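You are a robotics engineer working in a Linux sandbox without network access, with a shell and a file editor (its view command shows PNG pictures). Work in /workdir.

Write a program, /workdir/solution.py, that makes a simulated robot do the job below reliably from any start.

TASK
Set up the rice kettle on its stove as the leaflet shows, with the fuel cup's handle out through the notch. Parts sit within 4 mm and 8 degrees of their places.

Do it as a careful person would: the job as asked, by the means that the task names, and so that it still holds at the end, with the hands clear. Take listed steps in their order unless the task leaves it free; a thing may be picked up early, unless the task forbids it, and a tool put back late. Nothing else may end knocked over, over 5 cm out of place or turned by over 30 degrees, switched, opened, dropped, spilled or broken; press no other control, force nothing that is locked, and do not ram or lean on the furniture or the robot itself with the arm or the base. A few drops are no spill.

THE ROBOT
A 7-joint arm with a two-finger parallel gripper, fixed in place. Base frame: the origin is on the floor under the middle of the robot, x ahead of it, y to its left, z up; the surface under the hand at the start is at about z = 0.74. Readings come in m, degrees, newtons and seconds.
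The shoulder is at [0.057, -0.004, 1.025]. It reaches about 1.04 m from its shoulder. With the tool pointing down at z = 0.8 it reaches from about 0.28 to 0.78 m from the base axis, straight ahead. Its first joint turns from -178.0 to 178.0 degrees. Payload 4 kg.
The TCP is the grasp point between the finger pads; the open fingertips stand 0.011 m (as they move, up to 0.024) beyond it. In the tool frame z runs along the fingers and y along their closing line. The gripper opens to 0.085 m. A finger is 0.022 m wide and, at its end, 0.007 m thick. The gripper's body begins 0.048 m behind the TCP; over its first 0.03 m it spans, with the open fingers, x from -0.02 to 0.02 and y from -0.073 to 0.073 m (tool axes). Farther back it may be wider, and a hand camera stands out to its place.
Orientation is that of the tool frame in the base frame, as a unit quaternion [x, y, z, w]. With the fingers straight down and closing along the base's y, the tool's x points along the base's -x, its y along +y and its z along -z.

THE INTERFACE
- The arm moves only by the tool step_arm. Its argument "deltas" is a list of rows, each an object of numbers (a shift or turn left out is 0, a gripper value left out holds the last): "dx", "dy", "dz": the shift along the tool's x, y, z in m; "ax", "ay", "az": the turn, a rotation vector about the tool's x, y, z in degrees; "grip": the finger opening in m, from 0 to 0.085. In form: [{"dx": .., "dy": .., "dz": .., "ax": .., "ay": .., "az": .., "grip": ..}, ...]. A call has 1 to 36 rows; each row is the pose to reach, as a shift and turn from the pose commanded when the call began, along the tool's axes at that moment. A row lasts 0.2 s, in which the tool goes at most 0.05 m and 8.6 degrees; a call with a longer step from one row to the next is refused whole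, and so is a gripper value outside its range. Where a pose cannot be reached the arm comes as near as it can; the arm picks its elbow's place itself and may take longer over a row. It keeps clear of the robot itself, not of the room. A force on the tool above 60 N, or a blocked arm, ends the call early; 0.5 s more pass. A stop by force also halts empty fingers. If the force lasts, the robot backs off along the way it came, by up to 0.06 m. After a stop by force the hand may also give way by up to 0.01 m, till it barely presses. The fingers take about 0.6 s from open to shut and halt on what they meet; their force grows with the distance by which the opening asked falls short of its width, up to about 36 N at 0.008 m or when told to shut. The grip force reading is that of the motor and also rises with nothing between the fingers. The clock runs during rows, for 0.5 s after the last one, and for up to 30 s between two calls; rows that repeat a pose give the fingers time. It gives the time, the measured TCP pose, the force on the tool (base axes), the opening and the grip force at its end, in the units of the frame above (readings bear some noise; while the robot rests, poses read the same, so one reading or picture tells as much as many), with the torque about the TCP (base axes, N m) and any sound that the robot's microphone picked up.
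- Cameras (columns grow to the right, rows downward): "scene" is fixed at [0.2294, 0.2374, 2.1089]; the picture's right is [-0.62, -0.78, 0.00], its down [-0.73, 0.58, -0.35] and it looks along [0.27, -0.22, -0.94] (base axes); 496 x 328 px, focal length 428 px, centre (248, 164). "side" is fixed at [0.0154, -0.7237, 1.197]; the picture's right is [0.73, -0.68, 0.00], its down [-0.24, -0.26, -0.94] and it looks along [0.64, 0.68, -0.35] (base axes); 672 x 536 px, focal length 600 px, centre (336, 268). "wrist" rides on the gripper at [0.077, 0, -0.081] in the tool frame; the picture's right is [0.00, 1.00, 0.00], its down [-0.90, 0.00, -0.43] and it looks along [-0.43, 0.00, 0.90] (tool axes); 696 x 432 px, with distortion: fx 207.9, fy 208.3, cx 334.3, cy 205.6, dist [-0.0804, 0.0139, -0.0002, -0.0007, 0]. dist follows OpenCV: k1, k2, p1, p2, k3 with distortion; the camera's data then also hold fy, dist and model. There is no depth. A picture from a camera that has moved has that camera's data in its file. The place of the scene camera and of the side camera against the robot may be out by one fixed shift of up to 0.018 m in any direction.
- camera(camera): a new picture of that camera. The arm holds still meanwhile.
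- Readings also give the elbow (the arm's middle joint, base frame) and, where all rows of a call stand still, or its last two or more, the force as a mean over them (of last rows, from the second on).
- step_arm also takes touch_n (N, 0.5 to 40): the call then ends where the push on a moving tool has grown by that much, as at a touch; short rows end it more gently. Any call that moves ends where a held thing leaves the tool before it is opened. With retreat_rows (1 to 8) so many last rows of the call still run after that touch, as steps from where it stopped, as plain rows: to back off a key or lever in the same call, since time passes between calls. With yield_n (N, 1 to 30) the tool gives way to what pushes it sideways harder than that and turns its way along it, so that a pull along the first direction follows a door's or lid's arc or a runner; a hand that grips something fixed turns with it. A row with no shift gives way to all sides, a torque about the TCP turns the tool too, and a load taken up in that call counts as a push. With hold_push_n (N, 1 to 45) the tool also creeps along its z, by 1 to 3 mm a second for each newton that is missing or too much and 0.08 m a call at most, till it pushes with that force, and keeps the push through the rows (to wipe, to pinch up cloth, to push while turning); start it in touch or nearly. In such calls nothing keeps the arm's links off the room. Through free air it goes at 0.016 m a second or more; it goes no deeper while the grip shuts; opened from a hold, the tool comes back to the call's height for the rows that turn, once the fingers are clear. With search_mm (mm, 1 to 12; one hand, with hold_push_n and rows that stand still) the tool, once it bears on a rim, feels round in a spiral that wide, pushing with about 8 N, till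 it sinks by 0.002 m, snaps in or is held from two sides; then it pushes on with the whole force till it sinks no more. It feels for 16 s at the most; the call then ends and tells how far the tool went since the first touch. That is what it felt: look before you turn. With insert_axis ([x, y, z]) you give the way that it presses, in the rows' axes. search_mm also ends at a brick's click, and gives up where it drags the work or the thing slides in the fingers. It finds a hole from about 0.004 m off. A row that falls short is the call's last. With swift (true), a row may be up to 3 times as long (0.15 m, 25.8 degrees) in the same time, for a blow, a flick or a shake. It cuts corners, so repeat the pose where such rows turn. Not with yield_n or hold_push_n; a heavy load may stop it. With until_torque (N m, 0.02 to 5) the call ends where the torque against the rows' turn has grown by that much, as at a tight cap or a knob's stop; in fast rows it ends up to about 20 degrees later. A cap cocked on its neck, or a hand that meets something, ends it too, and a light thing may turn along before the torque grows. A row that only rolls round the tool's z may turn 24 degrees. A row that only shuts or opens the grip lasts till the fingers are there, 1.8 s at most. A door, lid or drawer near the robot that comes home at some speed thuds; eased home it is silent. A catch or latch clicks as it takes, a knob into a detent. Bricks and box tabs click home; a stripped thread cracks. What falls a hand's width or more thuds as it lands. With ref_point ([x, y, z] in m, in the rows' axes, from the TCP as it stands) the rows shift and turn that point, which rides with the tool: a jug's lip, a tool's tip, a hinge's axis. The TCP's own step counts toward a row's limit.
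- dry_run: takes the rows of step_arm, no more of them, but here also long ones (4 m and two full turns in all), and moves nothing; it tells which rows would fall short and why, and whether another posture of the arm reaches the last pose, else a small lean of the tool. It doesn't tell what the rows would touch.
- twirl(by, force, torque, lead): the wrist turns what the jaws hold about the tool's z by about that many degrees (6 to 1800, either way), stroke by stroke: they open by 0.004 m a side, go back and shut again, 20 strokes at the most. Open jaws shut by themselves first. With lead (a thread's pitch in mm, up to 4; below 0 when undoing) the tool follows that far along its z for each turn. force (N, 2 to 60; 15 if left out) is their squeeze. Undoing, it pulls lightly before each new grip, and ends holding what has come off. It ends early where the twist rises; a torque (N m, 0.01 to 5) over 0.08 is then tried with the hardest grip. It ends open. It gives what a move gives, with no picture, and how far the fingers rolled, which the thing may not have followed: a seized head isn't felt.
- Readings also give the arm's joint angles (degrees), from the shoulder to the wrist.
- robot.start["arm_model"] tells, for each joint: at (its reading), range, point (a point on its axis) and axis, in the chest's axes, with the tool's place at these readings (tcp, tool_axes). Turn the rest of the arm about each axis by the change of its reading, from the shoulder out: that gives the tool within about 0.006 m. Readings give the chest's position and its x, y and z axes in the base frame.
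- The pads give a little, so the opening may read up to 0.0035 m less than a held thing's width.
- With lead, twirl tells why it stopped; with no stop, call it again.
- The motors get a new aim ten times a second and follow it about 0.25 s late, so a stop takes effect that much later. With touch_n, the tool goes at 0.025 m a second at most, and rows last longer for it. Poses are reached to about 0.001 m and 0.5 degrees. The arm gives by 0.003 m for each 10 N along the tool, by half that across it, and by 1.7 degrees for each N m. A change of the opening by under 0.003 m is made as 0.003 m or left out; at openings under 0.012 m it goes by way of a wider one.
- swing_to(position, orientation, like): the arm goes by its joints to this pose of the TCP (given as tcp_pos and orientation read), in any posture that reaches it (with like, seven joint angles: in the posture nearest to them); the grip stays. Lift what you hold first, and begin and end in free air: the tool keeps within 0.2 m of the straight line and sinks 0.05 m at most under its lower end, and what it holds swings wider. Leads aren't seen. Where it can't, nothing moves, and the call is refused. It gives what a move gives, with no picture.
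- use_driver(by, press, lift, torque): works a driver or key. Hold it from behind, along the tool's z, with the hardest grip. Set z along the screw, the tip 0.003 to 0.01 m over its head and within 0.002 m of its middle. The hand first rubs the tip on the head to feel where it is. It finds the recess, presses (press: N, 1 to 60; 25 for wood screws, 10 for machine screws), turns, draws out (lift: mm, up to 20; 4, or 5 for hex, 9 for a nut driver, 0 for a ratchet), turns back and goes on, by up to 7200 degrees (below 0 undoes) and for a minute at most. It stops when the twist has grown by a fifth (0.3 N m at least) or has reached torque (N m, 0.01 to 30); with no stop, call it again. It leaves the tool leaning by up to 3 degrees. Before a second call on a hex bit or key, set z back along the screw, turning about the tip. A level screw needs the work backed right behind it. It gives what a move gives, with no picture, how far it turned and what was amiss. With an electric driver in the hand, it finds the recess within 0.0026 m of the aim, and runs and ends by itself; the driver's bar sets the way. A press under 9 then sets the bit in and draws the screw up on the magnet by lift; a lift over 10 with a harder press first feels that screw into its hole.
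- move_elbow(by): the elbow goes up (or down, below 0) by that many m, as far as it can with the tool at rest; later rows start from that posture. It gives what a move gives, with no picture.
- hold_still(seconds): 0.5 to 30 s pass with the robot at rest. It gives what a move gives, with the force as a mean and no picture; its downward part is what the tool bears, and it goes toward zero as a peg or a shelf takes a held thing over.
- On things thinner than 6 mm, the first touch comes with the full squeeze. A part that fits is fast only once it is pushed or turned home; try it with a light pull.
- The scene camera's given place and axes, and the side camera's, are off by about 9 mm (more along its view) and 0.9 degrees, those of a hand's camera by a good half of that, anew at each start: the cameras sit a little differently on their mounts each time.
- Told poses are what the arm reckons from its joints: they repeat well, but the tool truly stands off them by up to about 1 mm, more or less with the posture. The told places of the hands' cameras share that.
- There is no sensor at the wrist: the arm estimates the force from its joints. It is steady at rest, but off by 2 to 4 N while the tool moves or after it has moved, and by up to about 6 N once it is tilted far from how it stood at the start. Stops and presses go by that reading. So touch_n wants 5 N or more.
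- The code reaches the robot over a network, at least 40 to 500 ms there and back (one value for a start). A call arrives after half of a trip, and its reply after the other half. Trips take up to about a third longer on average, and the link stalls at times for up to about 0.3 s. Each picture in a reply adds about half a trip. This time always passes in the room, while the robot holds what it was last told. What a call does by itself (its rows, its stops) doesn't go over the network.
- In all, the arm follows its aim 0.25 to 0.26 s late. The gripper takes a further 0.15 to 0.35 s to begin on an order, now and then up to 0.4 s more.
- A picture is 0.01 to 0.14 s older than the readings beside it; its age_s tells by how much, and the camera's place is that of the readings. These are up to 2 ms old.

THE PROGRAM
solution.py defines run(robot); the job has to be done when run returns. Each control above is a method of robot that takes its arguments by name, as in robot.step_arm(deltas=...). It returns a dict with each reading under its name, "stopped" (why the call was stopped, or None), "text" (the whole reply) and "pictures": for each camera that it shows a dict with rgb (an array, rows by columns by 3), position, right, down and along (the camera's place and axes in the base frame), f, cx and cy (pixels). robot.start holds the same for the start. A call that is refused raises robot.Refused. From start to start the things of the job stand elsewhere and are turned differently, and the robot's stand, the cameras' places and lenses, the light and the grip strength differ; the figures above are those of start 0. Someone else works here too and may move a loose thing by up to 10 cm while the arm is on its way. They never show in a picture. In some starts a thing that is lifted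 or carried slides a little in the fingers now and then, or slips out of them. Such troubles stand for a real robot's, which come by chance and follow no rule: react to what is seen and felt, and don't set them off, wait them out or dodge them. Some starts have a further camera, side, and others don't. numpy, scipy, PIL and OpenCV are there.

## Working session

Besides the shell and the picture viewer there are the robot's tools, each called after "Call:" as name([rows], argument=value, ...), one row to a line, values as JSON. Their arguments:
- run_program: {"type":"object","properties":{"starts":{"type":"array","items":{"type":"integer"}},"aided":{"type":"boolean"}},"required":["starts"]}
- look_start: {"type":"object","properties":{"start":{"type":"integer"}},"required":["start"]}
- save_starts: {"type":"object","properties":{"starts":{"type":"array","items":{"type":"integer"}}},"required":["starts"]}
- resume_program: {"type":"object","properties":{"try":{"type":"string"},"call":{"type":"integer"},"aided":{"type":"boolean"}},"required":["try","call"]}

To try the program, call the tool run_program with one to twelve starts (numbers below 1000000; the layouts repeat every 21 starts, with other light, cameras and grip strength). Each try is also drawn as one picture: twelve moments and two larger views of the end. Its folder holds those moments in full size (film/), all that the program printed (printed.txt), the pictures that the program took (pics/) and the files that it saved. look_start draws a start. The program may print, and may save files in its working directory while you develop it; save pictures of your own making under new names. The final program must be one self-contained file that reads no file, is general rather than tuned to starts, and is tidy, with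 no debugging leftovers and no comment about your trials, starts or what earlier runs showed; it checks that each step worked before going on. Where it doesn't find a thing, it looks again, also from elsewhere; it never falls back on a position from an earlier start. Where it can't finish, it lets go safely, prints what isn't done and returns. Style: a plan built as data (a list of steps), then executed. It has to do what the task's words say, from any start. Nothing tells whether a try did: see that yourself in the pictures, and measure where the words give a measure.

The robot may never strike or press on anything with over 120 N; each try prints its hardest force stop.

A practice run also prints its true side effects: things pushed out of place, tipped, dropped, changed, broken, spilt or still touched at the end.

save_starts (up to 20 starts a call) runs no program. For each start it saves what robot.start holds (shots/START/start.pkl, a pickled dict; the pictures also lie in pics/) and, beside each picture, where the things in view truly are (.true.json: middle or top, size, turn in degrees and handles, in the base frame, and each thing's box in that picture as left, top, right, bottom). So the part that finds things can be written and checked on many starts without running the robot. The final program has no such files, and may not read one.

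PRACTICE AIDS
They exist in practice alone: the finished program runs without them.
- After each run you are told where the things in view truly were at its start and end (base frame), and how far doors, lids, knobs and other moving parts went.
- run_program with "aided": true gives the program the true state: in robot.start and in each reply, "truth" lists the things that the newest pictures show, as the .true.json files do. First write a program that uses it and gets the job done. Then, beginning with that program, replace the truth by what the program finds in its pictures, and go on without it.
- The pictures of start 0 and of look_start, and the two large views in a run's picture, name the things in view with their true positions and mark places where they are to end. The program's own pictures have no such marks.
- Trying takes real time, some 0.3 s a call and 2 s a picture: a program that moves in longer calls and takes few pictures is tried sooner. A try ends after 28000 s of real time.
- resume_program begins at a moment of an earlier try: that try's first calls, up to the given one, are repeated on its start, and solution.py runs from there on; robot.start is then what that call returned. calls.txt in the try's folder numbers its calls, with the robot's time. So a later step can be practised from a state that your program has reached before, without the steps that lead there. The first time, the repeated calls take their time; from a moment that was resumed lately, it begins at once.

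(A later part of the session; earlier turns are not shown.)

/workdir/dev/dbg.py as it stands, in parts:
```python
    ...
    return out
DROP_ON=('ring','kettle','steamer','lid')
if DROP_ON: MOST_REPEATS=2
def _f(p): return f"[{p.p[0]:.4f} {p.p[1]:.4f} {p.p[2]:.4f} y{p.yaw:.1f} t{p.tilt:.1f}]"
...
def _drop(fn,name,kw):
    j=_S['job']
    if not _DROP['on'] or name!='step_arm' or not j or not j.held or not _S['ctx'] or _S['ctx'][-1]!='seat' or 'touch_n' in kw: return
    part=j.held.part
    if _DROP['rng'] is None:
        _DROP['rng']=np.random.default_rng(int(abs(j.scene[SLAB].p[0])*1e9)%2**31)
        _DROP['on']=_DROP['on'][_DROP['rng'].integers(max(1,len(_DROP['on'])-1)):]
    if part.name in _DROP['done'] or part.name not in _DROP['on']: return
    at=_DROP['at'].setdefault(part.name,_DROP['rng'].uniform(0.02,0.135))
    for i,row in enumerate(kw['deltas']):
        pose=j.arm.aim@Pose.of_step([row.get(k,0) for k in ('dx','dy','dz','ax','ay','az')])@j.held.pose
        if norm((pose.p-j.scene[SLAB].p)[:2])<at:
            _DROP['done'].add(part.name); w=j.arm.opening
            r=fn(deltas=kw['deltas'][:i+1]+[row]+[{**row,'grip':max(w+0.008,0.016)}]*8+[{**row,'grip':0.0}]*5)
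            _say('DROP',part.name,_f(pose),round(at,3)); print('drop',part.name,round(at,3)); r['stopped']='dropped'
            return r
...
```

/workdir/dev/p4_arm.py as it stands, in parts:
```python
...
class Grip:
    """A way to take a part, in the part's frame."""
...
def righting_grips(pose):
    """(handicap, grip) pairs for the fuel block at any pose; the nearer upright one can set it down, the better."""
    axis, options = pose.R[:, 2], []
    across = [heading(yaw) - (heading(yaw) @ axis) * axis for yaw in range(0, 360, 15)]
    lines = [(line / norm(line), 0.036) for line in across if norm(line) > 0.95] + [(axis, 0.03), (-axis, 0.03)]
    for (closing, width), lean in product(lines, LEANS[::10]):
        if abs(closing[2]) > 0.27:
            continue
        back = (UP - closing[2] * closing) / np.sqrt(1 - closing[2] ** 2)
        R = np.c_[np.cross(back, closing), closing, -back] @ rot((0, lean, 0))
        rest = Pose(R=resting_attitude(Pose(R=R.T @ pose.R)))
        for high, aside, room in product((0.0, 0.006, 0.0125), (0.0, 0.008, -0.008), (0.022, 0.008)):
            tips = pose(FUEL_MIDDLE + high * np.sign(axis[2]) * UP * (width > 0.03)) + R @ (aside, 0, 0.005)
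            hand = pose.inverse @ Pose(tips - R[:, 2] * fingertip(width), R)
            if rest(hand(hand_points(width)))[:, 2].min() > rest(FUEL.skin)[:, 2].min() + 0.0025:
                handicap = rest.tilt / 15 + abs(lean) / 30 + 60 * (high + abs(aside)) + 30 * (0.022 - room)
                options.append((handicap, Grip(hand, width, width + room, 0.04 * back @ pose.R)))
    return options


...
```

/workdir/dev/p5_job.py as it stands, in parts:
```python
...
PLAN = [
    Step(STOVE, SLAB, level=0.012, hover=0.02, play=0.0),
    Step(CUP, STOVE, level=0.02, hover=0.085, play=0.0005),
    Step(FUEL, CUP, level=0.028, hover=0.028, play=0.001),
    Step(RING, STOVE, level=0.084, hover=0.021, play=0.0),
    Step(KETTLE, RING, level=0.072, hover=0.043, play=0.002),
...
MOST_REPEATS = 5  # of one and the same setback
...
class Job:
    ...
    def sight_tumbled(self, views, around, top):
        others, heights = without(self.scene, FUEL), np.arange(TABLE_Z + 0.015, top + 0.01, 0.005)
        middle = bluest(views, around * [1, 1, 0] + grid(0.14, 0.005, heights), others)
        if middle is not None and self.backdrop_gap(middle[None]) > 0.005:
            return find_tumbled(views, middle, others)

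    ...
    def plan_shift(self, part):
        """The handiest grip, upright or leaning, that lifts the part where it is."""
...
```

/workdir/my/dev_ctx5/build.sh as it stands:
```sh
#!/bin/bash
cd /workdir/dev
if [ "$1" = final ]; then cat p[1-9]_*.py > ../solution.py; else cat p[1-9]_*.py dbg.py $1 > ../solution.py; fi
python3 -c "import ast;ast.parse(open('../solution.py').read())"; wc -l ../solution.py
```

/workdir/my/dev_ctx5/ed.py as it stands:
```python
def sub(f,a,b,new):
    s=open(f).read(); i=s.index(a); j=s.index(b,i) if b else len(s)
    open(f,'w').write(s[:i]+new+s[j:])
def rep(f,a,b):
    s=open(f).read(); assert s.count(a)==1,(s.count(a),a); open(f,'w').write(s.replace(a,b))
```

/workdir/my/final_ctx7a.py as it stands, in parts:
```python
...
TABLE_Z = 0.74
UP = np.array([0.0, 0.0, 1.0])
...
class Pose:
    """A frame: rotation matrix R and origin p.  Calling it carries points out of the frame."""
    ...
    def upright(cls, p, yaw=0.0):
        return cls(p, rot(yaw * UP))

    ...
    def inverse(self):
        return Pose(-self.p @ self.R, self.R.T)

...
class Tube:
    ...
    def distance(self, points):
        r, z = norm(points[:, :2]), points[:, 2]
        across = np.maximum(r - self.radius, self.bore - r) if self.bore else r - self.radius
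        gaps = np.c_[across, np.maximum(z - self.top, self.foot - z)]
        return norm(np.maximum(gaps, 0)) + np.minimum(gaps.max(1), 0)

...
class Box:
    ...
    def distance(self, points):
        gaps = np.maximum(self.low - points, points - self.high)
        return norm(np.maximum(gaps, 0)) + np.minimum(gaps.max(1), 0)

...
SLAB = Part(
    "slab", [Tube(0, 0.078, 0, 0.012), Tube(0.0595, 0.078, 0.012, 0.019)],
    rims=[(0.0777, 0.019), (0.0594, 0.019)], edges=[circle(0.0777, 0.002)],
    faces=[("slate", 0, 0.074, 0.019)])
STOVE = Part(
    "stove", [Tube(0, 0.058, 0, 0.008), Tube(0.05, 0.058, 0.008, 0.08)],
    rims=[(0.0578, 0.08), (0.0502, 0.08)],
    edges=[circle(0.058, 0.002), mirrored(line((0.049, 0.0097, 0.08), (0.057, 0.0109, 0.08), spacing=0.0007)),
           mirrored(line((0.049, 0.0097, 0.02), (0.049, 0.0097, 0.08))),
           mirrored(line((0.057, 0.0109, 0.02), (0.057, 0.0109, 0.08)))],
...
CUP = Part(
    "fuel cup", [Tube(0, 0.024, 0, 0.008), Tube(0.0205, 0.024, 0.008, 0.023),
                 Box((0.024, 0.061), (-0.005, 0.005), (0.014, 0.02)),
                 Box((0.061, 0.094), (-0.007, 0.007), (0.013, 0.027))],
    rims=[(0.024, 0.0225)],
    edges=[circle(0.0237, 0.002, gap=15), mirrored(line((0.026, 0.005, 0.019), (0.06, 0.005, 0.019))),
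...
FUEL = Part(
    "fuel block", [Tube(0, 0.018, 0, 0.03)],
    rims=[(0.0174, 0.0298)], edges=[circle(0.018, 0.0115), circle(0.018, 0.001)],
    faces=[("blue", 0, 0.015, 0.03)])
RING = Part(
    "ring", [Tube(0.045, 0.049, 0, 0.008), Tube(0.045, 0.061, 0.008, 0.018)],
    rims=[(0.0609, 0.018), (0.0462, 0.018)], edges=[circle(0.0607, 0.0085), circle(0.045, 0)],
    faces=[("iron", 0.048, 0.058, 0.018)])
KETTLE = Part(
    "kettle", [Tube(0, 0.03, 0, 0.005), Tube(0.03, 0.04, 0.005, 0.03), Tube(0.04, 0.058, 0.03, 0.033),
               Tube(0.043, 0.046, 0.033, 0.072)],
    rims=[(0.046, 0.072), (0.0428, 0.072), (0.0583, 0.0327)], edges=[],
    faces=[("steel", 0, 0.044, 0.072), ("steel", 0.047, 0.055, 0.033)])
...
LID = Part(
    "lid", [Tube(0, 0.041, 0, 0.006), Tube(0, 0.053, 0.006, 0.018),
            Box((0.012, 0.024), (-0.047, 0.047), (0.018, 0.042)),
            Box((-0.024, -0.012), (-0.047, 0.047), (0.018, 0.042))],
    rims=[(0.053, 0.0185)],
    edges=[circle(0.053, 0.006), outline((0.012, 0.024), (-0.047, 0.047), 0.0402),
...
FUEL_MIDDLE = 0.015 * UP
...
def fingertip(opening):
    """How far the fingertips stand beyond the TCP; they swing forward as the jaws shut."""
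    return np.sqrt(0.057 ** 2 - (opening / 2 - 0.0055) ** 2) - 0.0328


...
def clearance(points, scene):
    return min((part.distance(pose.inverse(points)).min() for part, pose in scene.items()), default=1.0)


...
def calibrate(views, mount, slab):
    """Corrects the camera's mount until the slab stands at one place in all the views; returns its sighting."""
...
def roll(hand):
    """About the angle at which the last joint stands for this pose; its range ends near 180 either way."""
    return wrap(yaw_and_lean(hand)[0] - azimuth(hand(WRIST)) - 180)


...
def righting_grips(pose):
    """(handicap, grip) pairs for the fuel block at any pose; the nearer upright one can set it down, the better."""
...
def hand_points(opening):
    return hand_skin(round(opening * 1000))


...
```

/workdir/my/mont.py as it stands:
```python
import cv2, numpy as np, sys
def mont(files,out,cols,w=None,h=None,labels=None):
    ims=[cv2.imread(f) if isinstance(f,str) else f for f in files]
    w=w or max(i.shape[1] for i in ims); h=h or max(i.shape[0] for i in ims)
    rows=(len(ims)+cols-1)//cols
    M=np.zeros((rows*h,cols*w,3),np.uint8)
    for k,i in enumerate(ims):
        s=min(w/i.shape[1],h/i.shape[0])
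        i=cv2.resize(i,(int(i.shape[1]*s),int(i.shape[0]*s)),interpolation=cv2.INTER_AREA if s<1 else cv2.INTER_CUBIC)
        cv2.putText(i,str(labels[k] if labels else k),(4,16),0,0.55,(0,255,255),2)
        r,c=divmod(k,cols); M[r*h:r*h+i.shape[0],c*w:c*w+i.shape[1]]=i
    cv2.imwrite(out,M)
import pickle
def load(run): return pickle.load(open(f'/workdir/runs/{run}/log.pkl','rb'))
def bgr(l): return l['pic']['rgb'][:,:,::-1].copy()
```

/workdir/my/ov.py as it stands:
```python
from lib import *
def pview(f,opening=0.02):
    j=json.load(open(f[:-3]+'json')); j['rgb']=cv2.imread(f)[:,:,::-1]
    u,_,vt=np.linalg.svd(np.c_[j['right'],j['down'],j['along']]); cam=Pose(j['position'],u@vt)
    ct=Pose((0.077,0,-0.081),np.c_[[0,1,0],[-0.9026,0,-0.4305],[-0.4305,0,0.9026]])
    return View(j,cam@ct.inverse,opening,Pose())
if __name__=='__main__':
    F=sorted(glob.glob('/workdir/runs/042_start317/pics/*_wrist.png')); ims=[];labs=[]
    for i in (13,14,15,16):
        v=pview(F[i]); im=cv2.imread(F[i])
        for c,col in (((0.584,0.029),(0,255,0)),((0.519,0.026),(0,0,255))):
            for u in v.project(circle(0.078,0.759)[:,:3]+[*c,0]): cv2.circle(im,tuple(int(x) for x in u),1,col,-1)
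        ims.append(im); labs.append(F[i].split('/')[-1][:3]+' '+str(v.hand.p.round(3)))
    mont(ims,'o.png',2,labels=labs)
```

View /workdir/runs/055_start5000/film.png

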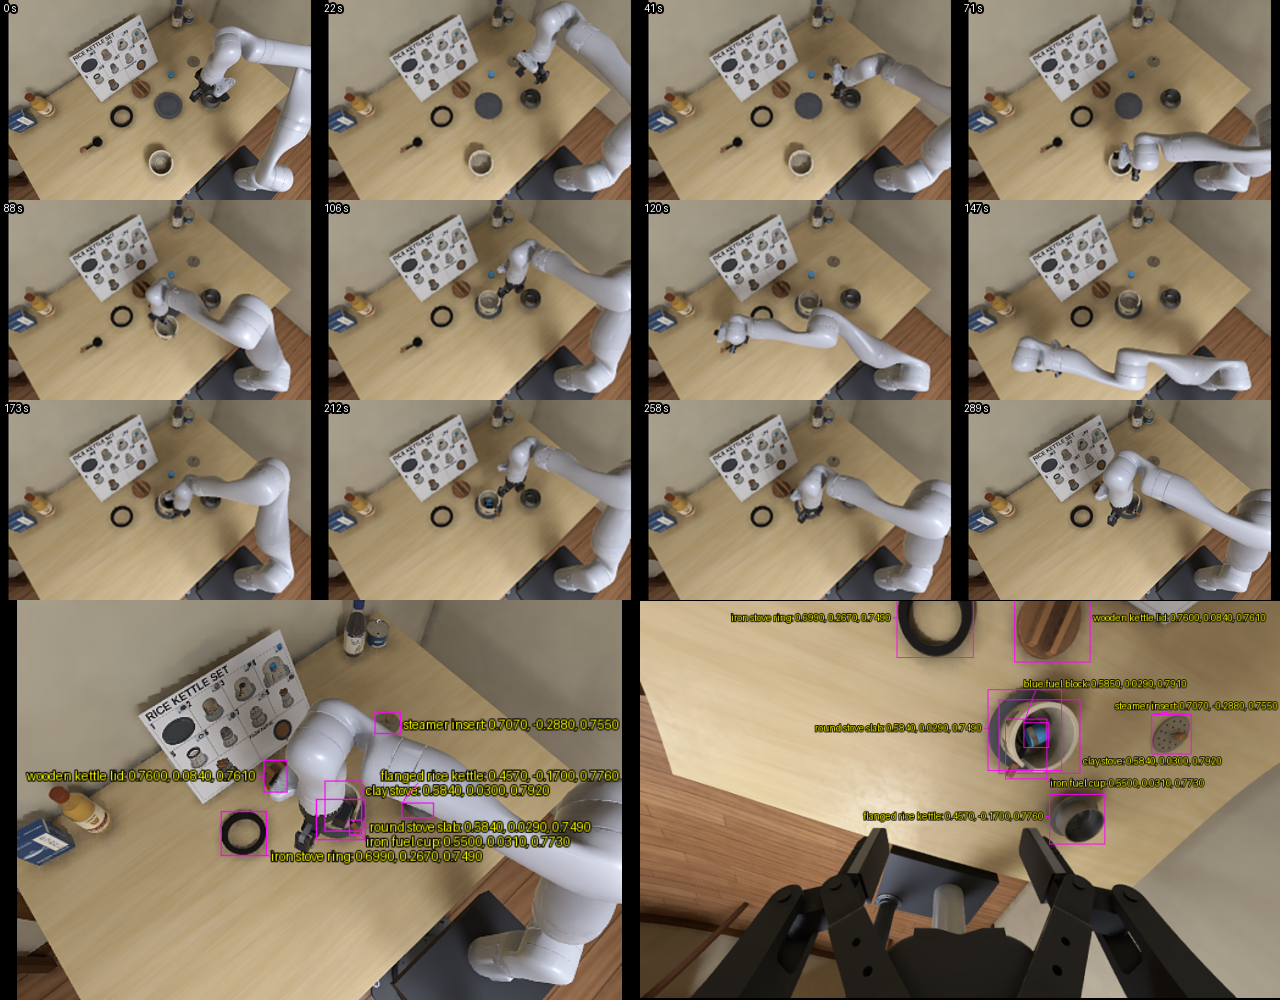

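```bash
cd /workdir/runs/055_start5000; ls; sed -n 70,125p calls.txt | cut -c1-200; ls pics | grep wrist.png | tr '\n' ' '; cat /workdir/my/pics.py
```

```text
calls.txt
film
film.png
pics
printed.txt
solution.py
70 148.6 s step_arm
71 148.6 s camera
72 150.5 s step_arm
73 152.7 s step_arm
74 153.8 s step_arm
75 155.8 s step_arm
76 155.8 s camera
77 160.1 s step_arm
78 160.2 s camera
79 162.7 s step_arm
80 164.0 s step_arm
81 164.1 s camera
82 165.8 s step_arm
83 170.1 s step_arm
84 172.3 s step_arm
85 173.5 s step_arm
86 175.4 s step_arm
87 177.2 s step_arm
88 179.6 s step_arm
89 179.6 s camera
90 181.5 s step_arm
91 181.5 s camera
92 185.9 s step_arm
93 185.9 s camera
94 191.4 s step_arm
95 192.3 s move_elbow
96 193.6 s step_arm
97 193.7 s camera
98 195.6 s step_arm
99 197.1 s step_arm
100 198.8 s step_arm
101 200.7 s step_arm
102 200.8 s camera
103 202.7 s step_arm
104 202.7 s camera
105 205.8 s step_arm
106 207.1 s step_arm
107 211.8 s step_arm
108 211.9 s camera
109 213.7 s step_arm
110 213.8 s camera
111 216.0 s step_arm
112 216.1 s camera
113 226.1 s step_arm
114 226.2 s camera
115 228.0 s step_arm
116 228.1 s camera
117 230.3 s step_arm
118 230.4 s camera
119 240.6 s step_arm
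120 240.7 s camera
121 242.5 s step_arm
122 242.6 s camera
123 244.8 s step_arm
124 246.3 s move_elbow
125 246.3 s camera
000_wrist.png 008_wrist.png 011_wrist.png 014_wrist.png 017_wrist.png 021_wrist.png 024_wrist.png 028_wrist.png 031_wrist.png 036_wrist.png 039_wrist.png 045_wrist.png 048_wrist.png 051_wrist.png 062_wrist.png 064_wrist.png 068_wrist.png 071_wrist.png 077_wrist.png 087_wrist.png 091_wrist.png 097_wrist.png 099_wrist.png 103_wrist.png 112_wrist.png 114_wrist.png 117_wrist.png 121_wrist.png 127_wrist.png 129_wrist.png 134_wrist.png 136_wrist.png 138_wrist.png 141_wrist.png 143_wrist.png 145_wrist.png 148_wrist.png 150_wrist.png 153_wrist.png 156_wrist.png 158_wrist.png 160_wrist.png 163_wrist.png 165_wrist.png 167_wrist.png import sys,cv2,glob,json
from mont import *
run,cols=sys.argv[1],int(sys.argv[2]); F=sorted(glob.glob(f'/workdir/runs/{run}/pics/*_wrist.png')); ims=[];labs=[]
for a in sys.argv[3:]:
    f=F[int(a)]; ims.append(cv2.imread(f)); j=json.load(open(f[:-3]+'json')); labs.append(f.split('/')[-1][:3]+' '+str([round(x,3) for x in j['position']]))
mont(ims,'/workdir/my/o.png',cols,labels=labs)
```

```bash
cd /workdir/my && python3 pics.py 055_start5000 2 27 28 29 30 31 32
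```

```text
(no output)
```

View /workdir/my/o.png

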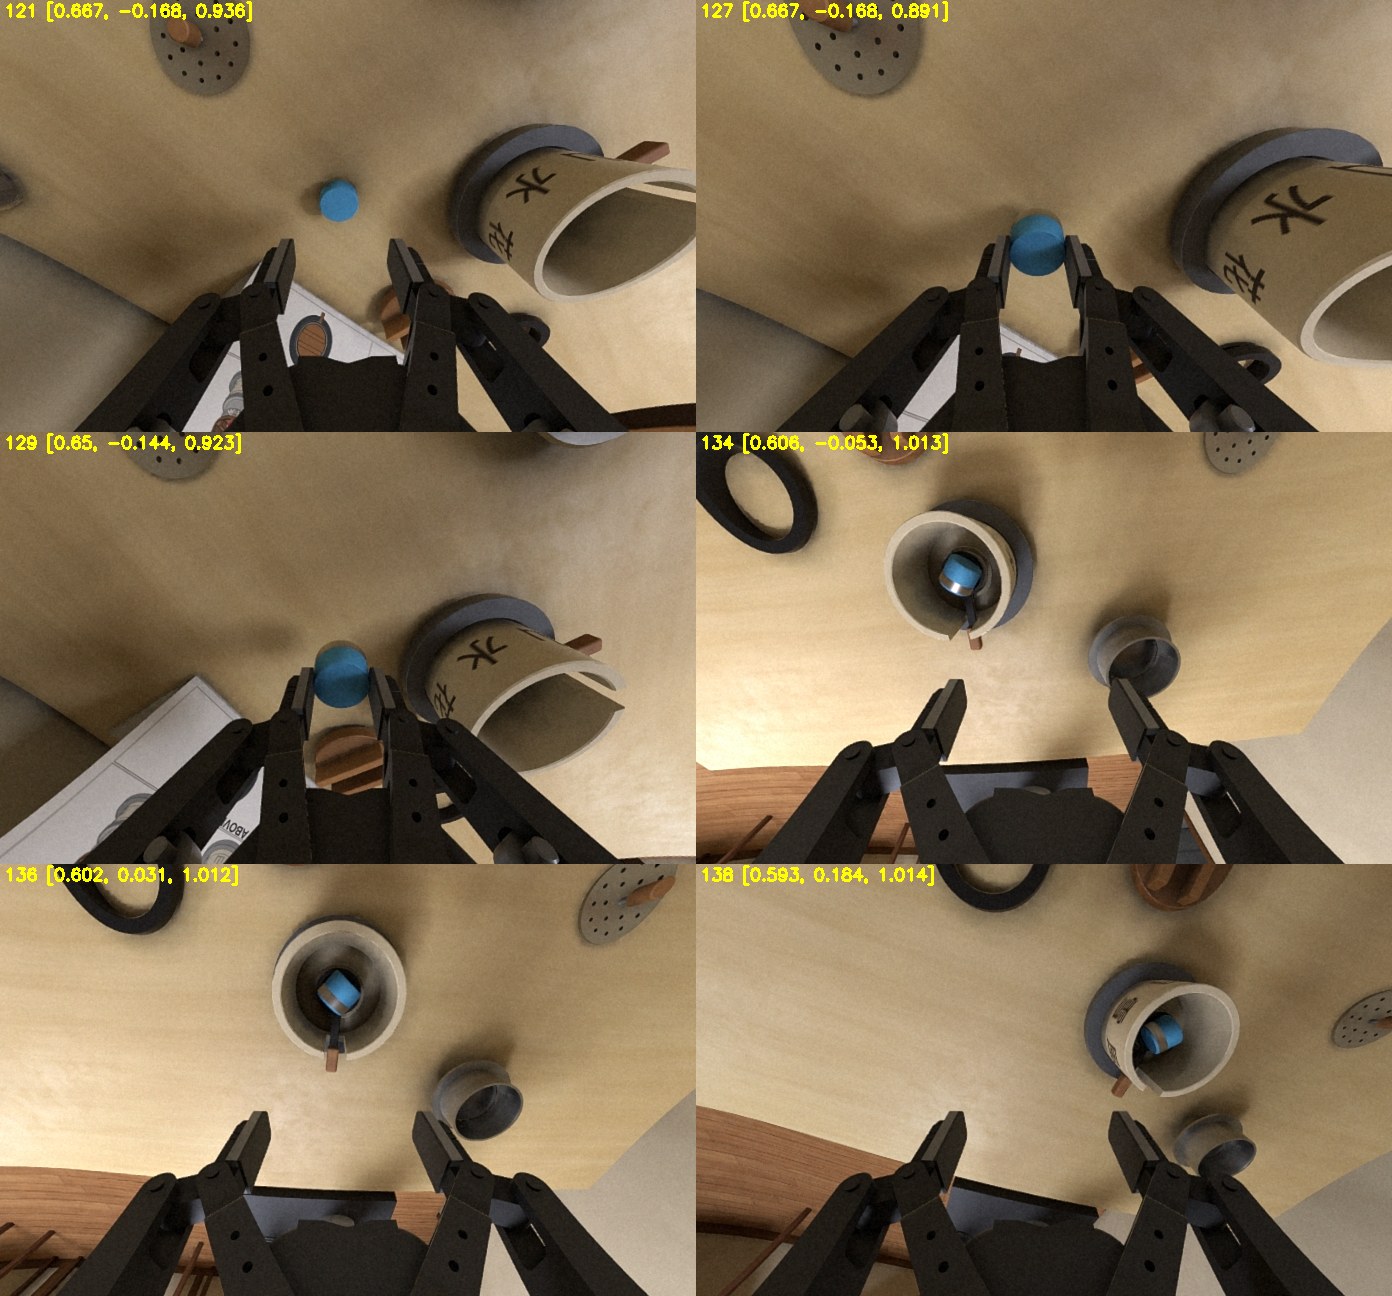

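```bash
cd /workdir/my && cat > e29.py <<'EOF'
from ov import *
import lib,sys,time
F=sorted(glob.glob('/workdir/runs/055_start5000/pics/*_wrist.png'))
mount=Pose()
def V(i,o=0.085):
    v=pview(F[i],o); v.mount=mount; return v
slab=calibrate([V(i) for i in (5,6,7,8)],mount,Pose((0.584,0.029,TABLE_Z))).pose
c=slab.p
sc={SLAB:slab,STOVE:Pose.upright(c+.012*UP,180),CUP:Pose.upright(c+.02*UP,178),RING:Pose((.699,.267,TABLE_Z)),KETTLE:Pose((.457,-.17,TABLE_Z)),LID:Pose.upright((.76,.084,TABLE_Z),-268)}
class R: start=dict(tcp_pos=[.37,-.27,1.03],orientation=[0,1,0,0],width=.085)
R.start['joint angles']=[0,20,0,80,0,80,0]
j=Job(R); j.scene=dict(sc); j.stack=[SLAB,STOVE,CUP]; j.fallen=FUEL; j.leaflet=Pose.upright((0.85,0.05,TABLE_Z),180)
pose=j.sight_tumbled([V(30),V(31),V(32)],c+0.05*UP,0.842)
print(pose(FUEL_MIDDLE),pose.tilt,pose.R[:,2])
pickle.dump(({p.name:(q.p,q.R) for p,q in sc.items()},(pose.p,pose.R)),open('f5000.pkl','wb'))
rows=[]
for h,g in righting_grips(pose):
    hand=pose@g.hand
    rows.append((min(clearance(hand(hand_points(o)),sc) for o in (g.opening,g.width)),h,g.width,g.opening,180-hand.tilt,{p.name:round(min(p.distance(q.inverse(hand(hand_points(o)))).min() for o in (g.opening,g.width)),4) for p,q in sc.items() if p in (STOVE,CUP)},round(roll(hand))))
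rows.sort(key=lambda r:-r[0])
for r in rows[:8]: print(r)
EOF
python3 e29.py
```

```text
[0.58508337 0.02895957 0.79158807] 89.24192861503393 [ 0.74771964 -0.66388274  0.01323046]
(np.float64(-0.002065526247538238), np.float64(6.48), 0.03, 0.052, np.float64(0.7580713849654046), {'stove': np.float64(-0.0021), 'fuel cup': np.float64(0.0035)}, 46)
(np.float64(-0.002065526247538238), np.float64(6.84), 0.03, 0.052, np.float64(0.7580713849654046), {'stove': np.float64(-0.0021), 'fuel cup': np.float64(0.0035)}, 46)
(np.float64(-0.002065526247538238), np.float64(7.23), 0.03, 0.052, np.float64(0.7580713849654046), {'stove': np.float64(-0.0021), 'fuel cup': np.float64(0.0035)}, 46)
(np.float64(-0.002065526247538238), np.float64(6.48), 0.03, 0.052, np.float64(0.7580713849654046), {'stove': np.float64(-0.0021), 'fuel cup': np.float64(0.0035)}, -134)
(np.float64(-0.002065526247538238), np.float64(6.84), 0.03, 0.052, np.float64(0.7580713849654046), {'stove': np.float64(-0.0021), 'fuel cup': np.float64(0.0035)}, -134)
(np.float64(-0.002065526247538238), np.float64(7.23), 0.03, 0.052, np.float64(0.7580713849654046), {'stove': np.float64(-0.0021), 'fuel cup': np.float64(0.0035)}, -134)
(np.float64(-0.002122116606733823), np.float64(6.766128558735278), 0.036, 0.057999999999999996, np.float64(0.045017585971919516), {'stove': np.float64(-0.0021), 'fuel cup': np.float64(0.0039)}, 136)
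(np.float64(-0.002122116606733823), np.float64(7.186128558735278), 0.036, 0.044, np.float64(0.045017585971919516), {'stove': np.float64(-0.0021), 'fuel cup': np.float64(0.0039)}, 136)
```

```bash
cd /workdir/dev && python3 - <<'EOF'
from ed import *
rep('p4_arm.py','''        for high, aside, room in product((0.0, 0.006, 0.0125), (0.0, 0.008, -0.008), (0.022, 0.008)):
            tips = pose(FUEL_MIDDLE + high * np.sign(axis[2]) * UP * (width > 0.03)) + R @ (aside, 0, 0.005)
''','''        highs, depths = ((0.0, 0.006, 0.0125), (0.005, 0.002)) if width > 0.03 else ((0.0,), (0.005, 0.0, -0.006))
        for high, depth, aside, room in product(highs, depths, (0.0, 0.008, -0.008), (0.022, 0.008)):
            tips = pose(FUEL_MIDDLE + high * np.sign(axis[2]) * UP) + R @ (aside, 0, depth)
''')
rep('p4_arm.py','''                handicap = rest.tilt / 15 + abs(lean) / 30 + 60 * (high + abs(aside)) + 30 * (0.022 - room)
                options.append((handicap, Grip(hand, width, width + room, 0.04 * back @ pose.R)))
''','''                skimping = 60 * (high + abs(aside)) + 120 * (0.005 - depth) + 30 * (0.022 - room)
                grip = Grip(hand, width, width + room, 0.04 * back @ pose.R)
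                options.append((rest.tilt / 15 + abs(lean) / 30 + skimping, grip))
''')
EOF
cd ../my; cat >> e29.py <<'EOF'
j.scene[FUEL]=pose; t=time.time(); g=j.plan_shift(FUEL); h=pose@g.hand; print(g.width,g.opening,h((0,0,fingertip(g.width))),180-h.tilt,time.time()-t)
EOF
python3 e29.py; cat drops.py
```

```text
[0.58508337 0.02895957 0.79158807] 89.24192861503393 [ 0.74771964 -0.66388274  0.01323046]
(np.float64(0.008075900472768141), np.float64(7.74), 0.03, 0.038, np.float64(0.7580713849654046), {'stove': np.float64(0.0081), 'fuel cup': np.float64(0.0145)}, 45)
(np.float64(0.008075900472768141), np.float64(8.219999999999999), 0.03, 0.038, np.float64(0.7580713849654046), {'stove': np.float64(0.0081), 'fuel cup': np.float64(0.0145)}, 44)
(np.float64(0.008075900472768141), np.float64(8.219999999999999), 0.03, 0.038, np.float64(0.7580713849654046), {'stove': np.float64(0.0081), 'fuel cup': np.float64(0.0145)}, 46)
(np.float64(0.008075900472768141), np.float64(7.74), 0.03, 0.038, np.float64(0.7580713849654046), {'stove': np.float64(0.0081), 'fuel cup': np.float64(0.0145)}, -135)
(np.float64(0.008075900472768141), np.float64(8.219999999999999), 0.03, 0.038, np.float64(0.7580713849654046), {'stove': np.float64(0.0081), 'fuel cup': np.float64(0.0145)}, -134)
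(np.float64(0.008075900472768141), np.float64(8.219999999999999), 0.03, 0.038, np.float64(0.7580713849654046), {'stove': np.float64(0.0081), 'fuel cup': np.float64(0.0145)}, -136)
(np.float64(0.007400826010919612), np.float64(7.32), 0.03, 0.052, np.float64(0.7580713849654046), {'stove': np.float64(0.0074), 'fuel cup': np.float64(0.0145)}, 45)
(np.float64(0.007400826010919612), np.float64(7.32), 0.03, 0.052, np.float64(0.7580713849654046), {'stove': np.float64(0.0074), 'fuel cup': np.float64(0.0145)}, -135)
0.03 0.052 [0.58502401 0.02901228 0.79758755] 0.7580713849654046 4.835671663284302
import sys,glob,pickle,re
from mont import *
KEY={'fuel':'cup','ring':'ring','kettle':'rice kettle','steamer':'insert','lid':'lid','stove':'clay'}
def drops(pat):
    for d in sorted(glob.glob(f'/workdir/runs/{pat}_start*')):
        n=d.split('/')[-1]; L=load(n); T=open(d+'/trace.txt').read().split('\n')
        for k,l in enumerate(T):
            if ' DROP ' in l:
                part=l.split()[3]; pics=[int(x.split()[3]) for x in T[k:] if '  pic ' in x and x.split()[-1].endswith('trace')][:3]
                if pics:
                    t=[x for i in pics for x in L[i]['truth'] if KEY[part] in x['name']]
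                    yield n,part,l.split()[-1],pics,t[0] if t else None,L
if __name__=='__main__':
    ims=[];labs=[]
    for n,part,at,pics,t,L in drops(sys.argv[1]):
        print(n,part,at,pics,t and (t['centre'],t['tilt']))
        ims.append(bgr(L[pics[1]])[0:250,190:490]); labs.append(f"{n[-4:]} {part} {t and t['tilt']}")
    mont(ims,'o.png',5,labels=labs,w=276,h=230)
```

```bash
cd /workdir/dev && python3 - <<'EOF'
from ed import *
rep('dbg.py',"DROP_ON=('ring','kettle','steamer','lid')\nif DROP_ON: MOST_REPEATS=2","DROP_ON=('fuel block',); DROP_RANGE=(0.002,0.055); PLAN[:]=PLAN[:3]\nif DROP_ON: MOST_REPEATS=2")
rep('dbg.py',"uniform(0.02,0.135)","uniform(*DROP_RANGE)")
EOF
./build.sh
```

```text
1706 ../solution.py
```

Call:
run_program(starts=[4100,4101,4102,4103,4104,4105,4106,4107,4108,4109], aided=true)

```text
start 4100: the program ran to its end; ended at 256 s after 126 calls; force stops 0; side effects: none; picture: runs/056_start4100/film.png
truly, at the start (base frame, m): round stove slab middle [0.524, -0.016, 0.749], turned 74.0 degrees; clay stove middle [0.445, 0.179, 0.78], turned 167.0 degrees; iron fuel cup middle [0.577, 0.361, 0.753], turned 5.0 degrees; blue fuel block middle [0.341, -0.069, 0.755], turned 171.0 degrees; iron stove ring middle [0.643, 0.176, 0.749], turned -172.0 degrees; flanged rice kettle middle [0.616, -0.198, 0.776], turned -91.0 degrees; steamer insert middle [0.634, -0.395, 0.755], turned 99.0 degrees; wooden kettle lid middle [0.746, -0.048, 0.761], turned -46.0 degrees
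truly, at the end (base frame, m): round stove slab middle [0.524, -0.017, 0.749], turned 74.0 degrees; clay stove middle [0.525, -0.016, 0.792], turned -90.0 degrees; iron fuel cup middle [0.491, -0.017, 0.773], turned -87.0 degrees; blue fuel block middle [0.545, -0.014, 0.797], turned 15.0 degrees; iron stove ring middle [0.643, 0.176, 0.749], turned -172.0 degrees; flanged rice kettle middle [0.616, -0.198, 0.776], turned -91.0 degrees; steamer insert middle [0.634, -0.395, 0.755], turned 99.0 degrees; wooden kettle lid middle [0.746, -0.048, 0.761], turned -46.0 degrees
Setback: the fingers did not close on the fuel cup.
Setback: the fuel block slipped out of the fingers.
drop fuel block 0.034
Setback: the fuel block slipped out of the fingers.
Not finished. Not in place: fuel block

start 4101: the program ran to its end; ended at 287 s after 142 calls; force stops 0; side effects: none; picture: runs/056_start4101/film.png
truly, at the start (base frame, m): round stove slab middle [0.579, 0.0, 0.749], turned -90.0 degrees; clay stove middle [0.442, 0.183, 0.78], turned -164.0 degrees; iron fuel cup middle [0.508, 0.359, 0.753], turned 9.0 degrees; blue fuel block middle [0.596, -0.338, 0.755], turned -162.0 degrees; iron stove ring middle [0.732, 0.263, 0.749], turned 4.0 degrees; flanged rice kettle middle [0.392, -0.209, 0.776], turned -5.0 degrees; steamer insert middle [0.718, -0.325, 0.755], turned 121.0 degrees; wooden kettle lid middle [0.682, -0.164, 0.761], turned -70.0 degrees
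truly, at the end (base frame, m): round stove slab middle [0.579, 0.0, 0.749], turned -90.0 degrees; clay stove middle [0.579, 0.001, 0.792], turned -95.0 degrees; iron fuel cup middle [0.543, 0.003, 0.773], turned -93.0 degrees; blue fuel block middle [0.579, 0.0, 0.783], turned -146.0 degrees; iron stove ring middle [0.732, 0.263, 0.749], turned 4.0 degrees; flanged rice kettle middle [0.392, -0.209, 0.776], turned -5.0 degrees; steamer insert middle [0.718, -0.325, 0.755], turned 121.0 degrees; wooden kettle lid middle [0.682, -0.164, 0.761], turned -70.0 degrees
drop fuel block 0.018
Setback: the fuel block slipped out of the fingers.
The rice kettle is set up.

start 4102: the program ran to its end; ended at 302 s after 140 calls; force stops 0; side effects: none; picture: runs/056_start4102/film.png
truly, at the start (base frame, m): round stove slab middle [0.64, 0.088, 0.749], turned 106.0 degrees; clay stove middle [0.393, 0.155, 0.78], turned 120.0 degrees; iron fuel cup middle [0.571, 0.385, 0.753], turned -46.0 degrees; blue fuel block middle [0.582, -0.192, 0.755], turned 43.0 degrees; iron stove ring middle [0.737, 0.369, 0.749], turned -80.0 degrees; flanged rice kettle middle [0.604, -0.087, 0.776], turned -177.0 degrees; steamer insert middle [0.533, -0.364, 0.755], turned 153.0 degrees; wooden kettle lid middle [0.754, -0.09, 0.761], turned -108.0 degrees; leaflet middle [0.941, 0.115, 0.873], turned -90.0 degrees
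truly, at the end (base frame, m): round stove slab middle [0.64, 0.088, 0.749], turned 106.0 degrees; clay stove middle [0.641, 0.089, 0.792], turned -91.0 degrees; iron fuel cup middle [0.605, 0.089, 0.773], turned -90.0 degrees; blue fuel block middle [0.642, 0.088, 0.783], turned 55.0 degrees; iron stove ring middle [0.737, 0.369, 0.749], turned -80.0 degrees; flanged rice kettle middle [0.604, -0.087, 0.776], turned -177.0 degrees; steamer insert middle [0.533, -0.364, 0.755], turned 153.0 degrees; wooden kettle lid middle [0.754, -0.09, 0.761], turned -108.0 degrees; leaflet middle [0.941, 0.115, 0.873], turned -90.0 degrees
drop fuel block 0.004
Setback: the fuel block slipped out of the fingers.
The rice kettle is set up.

start 4103: the program ran to its end; ended at 379 s after 172 calls; force stops 0; side effects: none; picture: runs/056_start4103/film.png
truly, at the start (base frame, m): round stove slab middle [0.678, 0.099, 0.749], turned -171.0 degrees; clay stove middle [0.45, 0.315, 0.78], turned 85.0 degrees; iron fuel cup middle [0.671, 0.45, 0.753], turned 73.0 degrees; blue fuel block middle [0.737, -0.216, 0.755], turned 62.0 degrees; iron stove ring middle [0.677, 0.29, 0.749], turned -65.0 degrees; flanged rice kettle middle [0.486, -0.207, 0.776], turned -170.0 degrees; steamer insert middle [0.415, -0.023, 0.755], turned 70.0 degrees; wooden kettle lid middle [0.63, -0.117, 0.761], turned 96.0 degrees
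truly, at the end (base frame, m): round stove slab middle [0.678, 0.099, 0.749], turned -171.0 degrees; clay stove middle [0.678, 0.098, 0.792], turned -91.0 degrees; iron fuel cup middle [0.642, 0.099, 0.773], turned -91.0 degrees; blue fuel block middle [0.679, 0.099, 0.783], turned 52.0 degrees; iron stove ring middle [0.677, 0.29, 0.749], turned -65.0 degrees; flanged rice kettle middle [0.486, -0.207, 0.776], turned -170.0 degrees; steamer insert middle [0.415, -0.023, 0.755], turned 70.0 degrees; wooden kettle lid middle [0.63, -0.117, 0.761], turned 96.0 degrees; leaflet middle [0.946, 0.072, 0.873], turned -91.0 degrees
drop fuel block 0.026
Setback: the fuel block slipped out of the fingers.
The rice kettle is set up.

start 4104: the program ran to its end; ended at 334 s after 156 calls; force stops 0; side effects: none; picture: runs/056_start4104/film.png
truly, at the start (base frame, m): round stove slab middle [0.498, -0.043, 0.749], turned -12.0 degrees; clay stove middle [0.454, 0.133, 0.78], turned 90.0 degrees; iron fuel cup middle [0.541, 0.321, 0.753], turned 128.0 degrees; blue fuel block middle [0.589, -0.404, 0.755], turned 30.0 degrees; iron stove ring middle [0.761, 0.203, 0.749], turned -52.0 degrees; flanged rice kettle middle [0.405, -0.247, 0.776], turned 69.0 degrees; steamer insert middle [0.688, -0.025, 0.755], turned 30.0 degrees; wooden kettle lid middle [0.728, -0.405, 0.761], turned 68.0 degrees
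truly, at the end (base frame, m): round stove slab middle [0.498, -0.043, 0.749], turned -12.0 degrees; clay stove middle [0.498, -0.044, 0.792], turned -87.0 degrees; iron fuel cup middle [0.463, -0.046, 0.773], turned -87.0 degrees; blue fuel block middle [0.499, -0.044, 0.783], turned 37.0 degrees; iron stove ring middle [0.761, 0.203, 0.749], turned -52.0 degrees; flanged rice kettle middle [0.405, -0.247, 0.776], turned 69.0 degrees; steamer insert middle [0.688, -0.025, 0.755], turned 30.0 degrees; wooden kettle lid middle [0.728, -0.405, 0.761], turned 68.0 degrees
drop fuel block 0.04
Setback: the fuel block slipped out of the fingers.
Setback: the fuel block is not seen in the hand.
The rice kettle is set up.

start 4105: the program ran to its end; ended at 420 s after 182 calls; force stops 0; side effects: none; picture: runs/056_start4105/film.png
truly, at the start (base frame, m): round stove slab middle [0.539, -0.018, 0.749], turned -111.0 degrees; clay stove middle [0.503, 0.179, 0.78], turned 113.0 degrees; iron fuel cup middle [0.552, 0.373, 0.753], turned 116.0 degrees; blue fuel block middle [0.698, -0.462, 0.755], turned -167.0 degrees; iron stove ring middle [0.751, 0.064, 0.749], turned -176.0 degrees; flanged rice kettle middle [0.544, -0.215, 0.776], turned 84.0 degrees; steamer insert middle [0.611, -0.348, 0.755], turned 92.0 degrees; wooden kettle lid middle [0.789, -0.302, 0.761], turned 33.0 degrees
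truly, at the end (base frame, m): round stove slab middle [0.539, -0.018, 0.749], turned -111.0 degrees; clay stove middle [0.54, -0.018, 0.792], turned -92.0 degrees; iron fuel cup middle [0.505, -0.017, 0.773], turned -92.0 degrees; blue fuel block middle [0.539, -0.019, 0.783], turned -124.0 degrees; iron stove ring middle [0.751, 0.064, 0.749], turned -176.0 degrees; flanged rice kettle middle [0.544, -0.215, 0.776], turned 84.0 degrees; steamer insert middle [0.611, -0.348, 0.755], turned 92.0 degrees; wooden kettle lid middle [0.789, -0.302, 0.761], turned 33.0 degrees
drop fuel block 0.008
Setback: the fuel block slipped out of the fingers.
Setback: the fuel block slipped out of the fingers.
Not finished. Not in place: fuel block

start 4106: the program ran to its end; ended at 460 s after 218 calls; force stops 0; side effects: none; picture: runs/056_start4106/film.png
truly, at the start (base frame, m): round stove slab middle [0.517, -0.038, 0.749], turned 91.0 degrees; clay stove middle [0.342, 0.029, 0.78], turned 27.0 degrees; iron fuel cup middle [0.737, 0.211, 0.753], turned 150.0 degrees; blue fuel block middle [0.78, -0.325, 0.755], turned -105.0 degrees; iron stove ring middle [0.742, 0.062, 0.749], turned -96.0 degrees; flanged rice kettle middle [0.471, -0.258, 0.776], turned 65.0 degrees; steamer insert middle [0.585, -0.469, 0.755], turned -45.0 degrees; wooden kettle lid middle [0.737, -0.222, 0.761], turned -98.0 degrees
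truly, at the end (base frame, m): round stove slab middle [0.517, -0.038, 0.749], turned 91.0 degrees; clay stove middle [0.517, -0.038, 0.792], turned -88.0 degrees; iron fuel cup middle [0.483, -0.04, 0.773], turned -86.0 degrees; blue fuel block middle [0.518, -0.037, 0.783], turned -48.0 degrees; iron stove ring middle [0.742, 0.062, 0.749], turned -96.0 degrees; flanged rice kettle middle [0.471, -0.258, 0.776], turned 65.0 degrees; steamer insert middle [0.585, -0.469, 0.755], turned -45.0 degrees; wooden kettle lid middle [0.737, -0.222, 0.761], turned -98.0 degrees
drop fuel block 0.042
Setback: the fuel block slipped out of the fingers.
The rice kettle is set up.

start 4107: the program ran to its end; ended at 354 s after 160 calls; force stops 0; side effects: none; picture: runs/056_start4107/film.png
truly, at the start (base frame, m): round stove slab middle [0.633, 0.166, 0.749], turned 10.0 degrees; clay stove middle [0.54, 0.362, 0.78], turned 103.0 degrees; iron fuel cup middle [0.435, 0.586, 0.753], turned 175.0 degrees; blue fuel block middle [0.426, -0.216, 0.755], turned 107.0 degrees; iron stove ring middle [0.715, 0.441, 0.749], turned 119.0 degrees; flanged rice kettle middle [0.572, -0.035, 0.776], turned 128.0 degrees; steamer insert middle [0.649, -0.246, 0.755], turned -19.0 degrees; wooden kettle lid middle [0.758, -0.043, 0.761], turned -121.0 degrees
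truly, at the end (base frame, m): round stove slab middle [0.633, 0.166, 0.749], turned 10.0 degrees; clay stove middle [0.633, 0.165, 0.792], turned -89.0 degrees; iron fuel cup middle [0.598, 0.165, 0.773], turned -88.0 degrees; blue fuel block middle [0.632, 0.165, 0.783], turned 117.0 degrees; iron stove ring middle [0.715, 0.441, 0.749], turned 119.0 degrees; flanged rice kettle middle [0.572, -0.035, 0.776], turned 128.0 degrees; steamer insert middle [0.649, -0.246, 0.755], turned -19.0 degrees; wooden kettle lid middle [0.758, -0.043, 0.761], turned -121.0 degrees; leaflet middle [0.949, 0.148, 0.873], turned -88.0 degrees
drop fuel block 0.044
Setback: the fuel block slipped out of the fingers.
The rice kettle is set up.

start 4108: the program ran to its end; ended at 317 s after 146 calls; force stops 0; side effects: none; picture: runs/056_start4108/film.png
truly, at the start (base frame, m): round stove slab middle [0.517, -0.029, 0.749], turned 79.0 degrees; clay stove middle [0.544, 0.185, 0.78], turned -59.0 degrees; iron fuel cup middle [0.602, 0.341, 0.753], turned 61.0 degrees; blue fuel block middle [0.517, -0.339, 0.755], turned 174.0 degrees; iron stove ring middle [0.724, 0.088, 0.749], turned -177.0 degrees; flanged rice kettle middle [0.505, -0.234, 0.776], turned 175.0 degrees; steamer insert middle [0.7, -0.335, 0.755], turned 62.0 degrees; wooden kettle lid middle [0.701, -0.115, 0.761], turned 96.0 degrees
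truly, at the end (base frame, m): round stove slab middle [0.517, -0.029, 0.749], turned 79.0 degrees; clay stove middle [0.517, -0.03, 0.792], turned -89.0 degrees; iron fuel cup middle [0.482, -0.03, 0.773], turned -88.0 degrees; blue fuel block middle [0.517, -0.028, 0.783], turned -130.0 degrees; iron stove ring middle [0.724, 0.088, 0.749], turned -177.0 degrees; flanged rice kettle middle [0.505, -0.234, 0.776], turned 175.0 degrees; steamer insert middle [0.7, -0.335, 0.755], turned 62.0 degrees; wooden kettle lid middle [0.701, -0.115, 0.761], turned 96.0 degrees
drop fuel block 0.034
Setback: the fuel block slipped out of the fingers.
The rice kettle is set up.

start 4109: the program ran to its end; ended at 409 s after 191 calls; force stops 0; side effects: none; picture: runs/056_start4109/film.png
truly, at the start (base frame, m): round stove slab middle [0.681, 0.068, 0.749], turned 1.0 degrees; clay stove middle [0.452, 0.102, 0.78], turned 87.0 degrees; iron fuel cup middle [0.643, 0.434, 0.753], turned 94.0 degrees; blue fuel block middle [0.539, -0.338, 0.755], turned 110.0 degrees; iron stove ring middle [0.629, 0.269, 0.749], turned -110.0 degrees; flanged rice kettle middle [0.562, -0.184, 0.776], turned 105.0 degrees; steamer insert middle [0.713, -0.349, 0.755], turned -179.0 degrees; wooden kettle lid middle [0.708, -0.168, 0.761], turned -5.0 degrees
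truly, at the end (base frame, m): round stove slab middle [0.681, 0.068, 0.749], turned 1.0 degrees; clay stove middle [0.681, 0.067, 0.792], turned -92.0 degrees; iron fuel cup middle [0.647, 0.068, 0.773], turned -91.0 degrees; blue fuel block middle [0.681, 0.068, 0.783], turned 156.0 degrees; iron stove ring middle [0.629, 0.269, 0.749], turned -110.0 degrees; flanged rice kettle middle [0.562, -0.184, 0.776], turned 105.0 degrees; steamer insert middle [0.713, -0.349, 0.755], turned -179.0 degrees; wooden kettle lid middle [0.708, -0.168, 0.761], turned -5.0 degrees; leaflet middle [0.956, 0.073, 0.873], turned -91.0 degrees
drop fuel block 0.04
Setback: the fuel block slipped out of the fingers.
The rice kettle is set up.
```

```bash
cd /workdir/runs; for s in 4105 4104 4100; do echo == $s; awk '/DROP|SETBACK/{f=1} f' 056_start$s/trace.txt | grep -v "  pic " | cut -c1-210 | tail -22; done
```

```text
== 4105
167   360s DROP fuel block [0.5395 -0.0178 0.8568 y43.2 t0.0] 0.008
168   366s SETBACK seat the fuel block slipped out of the fingers
174   374s trace fuel block [0.5389 -0.0186 0.7687 y-0.2 t3.0] mid [ 0.5389 -0.0178  0.7837] [([0.539, -0.018, 0.783], 0)] q0.25 s0.28
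177   410s refresh True fuel block [0.5385 -0.0185 0.7687 y-0.2 t3.0] err [-0.5 -0.5  0.7] q0.73 s0.56
181   418s   # stopped in row 4: the held thing left the tool; the commanded pose is now the measured one [0.5383, -0.0168, 0.83] 0.0 [0.4, -1.9, -1.2]
181   418s SETBACK pick the fuel block slipped out of the fingers
182   420s cpu 58
== 4104
101   200s DROP fuel block [0.5054 -0.0723 0.8568 y32.3 t0.1] 0.04
102   206s SETBACK seat the fuel block slipped out of the fingers
108   214s trace fuel block [0.5064 -0.0746 0.7824 y-0.4 t10.6] mid [ 0.5087 -0.0732  0.7972] [([0.51, -0.071, 0.796], 14)] q0.25 s0.18
110   248s refresh True fuel block [0.5062 -0.0753 0.7824 y-0.4 t10.6] err [-3.8 -4.3  6.4] q0.72 s0.26
112   252s   # stopped in row 9: the force on the tool changed by as much as was asked; the commanded pose now lies on the row's line, as far along as the tool got [0.5077, -0.0643, 0.8224] 0.0442 [-2.8, 0.2, 0
115   256s SETBACK measure_held the fuel block is not seen in the hand
117   264s   # stopped in row 12: the force on the tool changed by as much as was asked; the commanded pose now lies on the row's line, as far along as the tool got [0.5954, -0.2173, 0.7869] 0.0371 [-0.9, -0.8,
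126   278s trace fuel block [0.5992 -0.2186 0.7400 y0.0 t0.0] mid [ 0.5992 -0.2186  0.755 ] [([0.6, -0.218, 0.755], 0)] q0.66 s0.65
130   288s stack True [-0.   -0.13 -0.01]  err [ 1.2 -1.6 -0.3] -1.3
130   288s sits fuel cup True [ 2.  -1.6  0. ] tilt 0.0 turn -0.6 q0.50 s0.64  err [ 1.2 -1.6 -0.3] -1.3
132   293s locate fuel block [0.5991 -0.2184 0.7400 y0.0 t0.0] err [-0.9 -0.4  0. ] q0.86 s0.54
135   298s refresh True fuel block [0.5990 -0.2187 0.7400 y0.0 t0.0] err [-1.  -0.7 -0. ] q0.73 s0.67
140   305s held [ 1.5  0.1 -0.3] [0.  2.5 0. ] q0.63 w 0.0355  err [-0.5 -0.1  0.1]
140   305s pick fuel block J [-29, 51, -14, 74, 13, 56, 43] lean 0
142   308s held [-0.8  0.5 -0.1] [-0.2 -0.2  0. ] q0.70 w 0.0355  err [-1.4 -1.5  0.2]
145   313s stack True [-0.08  0.15  0.02]  err [ 1.2 -1.4 -0.3] -1.3
148   318s seated fuel block [0.2 0.2 1. ] [-2.4, 0.2, 4.1]
155   330s stack True [ 0.25 -0.07 -0.01]  err [ 1.4 -1.5 -0.3] -1.2
155   330s sits fuel block True [ 0.3 -0.   0. ] tilt 0.0 turn -0.0 q0.80 s0.59  err [-0.8 -0.1 -0.3]
156   334s cpu 68
== 4100
 72   153s held [-0.2  0.  -0.1] [ 0.  -0.  -0.2] q0.87 w 0.0141  err [ 0.4 -0.5 -0.2] 0.0
 75   157s stack True [-0.17 -0.25 -0.01]  err [-0.6  0.1 -0.2] 0.6
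 78   166s seated fuel cup [-0.1  0.7 -0.2] [-1.0, 1.3, 3.1]
 87   179s stack True [ 0.16  0.32 -0.02]  err [-0.5  0.5 -0.2] 0.4
 87   179s sits fuel cup True [ 2.1 -0.   0. ] tilt 0.0 turn -0.4 q0.53 s0.66  err [ 2.4 -1.6 -0.2] -1.0
 90   185s locate fuel block [0.3412 -0.0682 0.7400 y0.1 t0.0] err [ 0.2  0.8 -0. ] q0.70 s0.67
 93   191s refresh True fuel block [0.3406 -0.0685 0.7400 y0.1 t0.0] err [-0.4  0.5 -0. ] q0.75 s0.69
 98   199s held [0.1 0.5 0.1] [-0.3  0.6  0. ] q0.66 w 0.0355  err [-0.3 -0.4 -0. ]
 98   199s pick fuel block J [-9, 24, 7, 134, -9, 22, 68] lean 0
 99   202s   # stopped in row 7: the held thing left the tool; the commanded pose is now the measured one [0.3807, -0.0568, 0.8411] 0.0 [-0.5, 1.5, -0.3]
 99   202s SETBACK seat the fuel block slipped out of the fingers
107   213s trace fuel block [0.3702 -0.0564 0.7400 y0.0 t0.0] mid [ 0.3702 -0.0564  0.755 ] [([0.371, -0.057, 0.755], 0)] q0.65 s0.66
111   224s stack True [-0.02 -0.06 -0.01]  err [ 2.4 -1.7 -0.3] -0.9
111   224s sits fuel cup True [0.1 1.1 0. ] tilt 0.0 turn 0.4 q0.65 s0.68  err [ 0.3 -0.6 -0.3] -0.1
114   230s locate fuel block [0.3699 -0.0563 0.7400 y0.0 t0.0] err [-1.1  0.7  0. ] q0.69 s0.61
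117   236s refresh True fuel block [0.3699 -0.0564 0.7400 y0.0 t0.0] err [-1.1  0.6 -0. ] q0.74 s0.69
122   244s held [ 1.2  0.2 -0.3] [-0.   2.3  0. ] q0.67 w 0.0359  err [0.8 0.3 0.8]
122   244s pick fuel block J [-6, 25, 6, 130, -6, 25, 62] lean 0
124   247s held [-0.4  0.2  0.5] [-0.1 -0.   0. ] q0.74 w 0.0359  err [-0.3 -0.3  1. ]
124   247s DROP fuel block [0.4918 -0.0242 0.8568 y15.5 t0.1] 0.034
125   253s SETBACK seat the fuel block slipped out of the fingers
126   255s cpu 32
```

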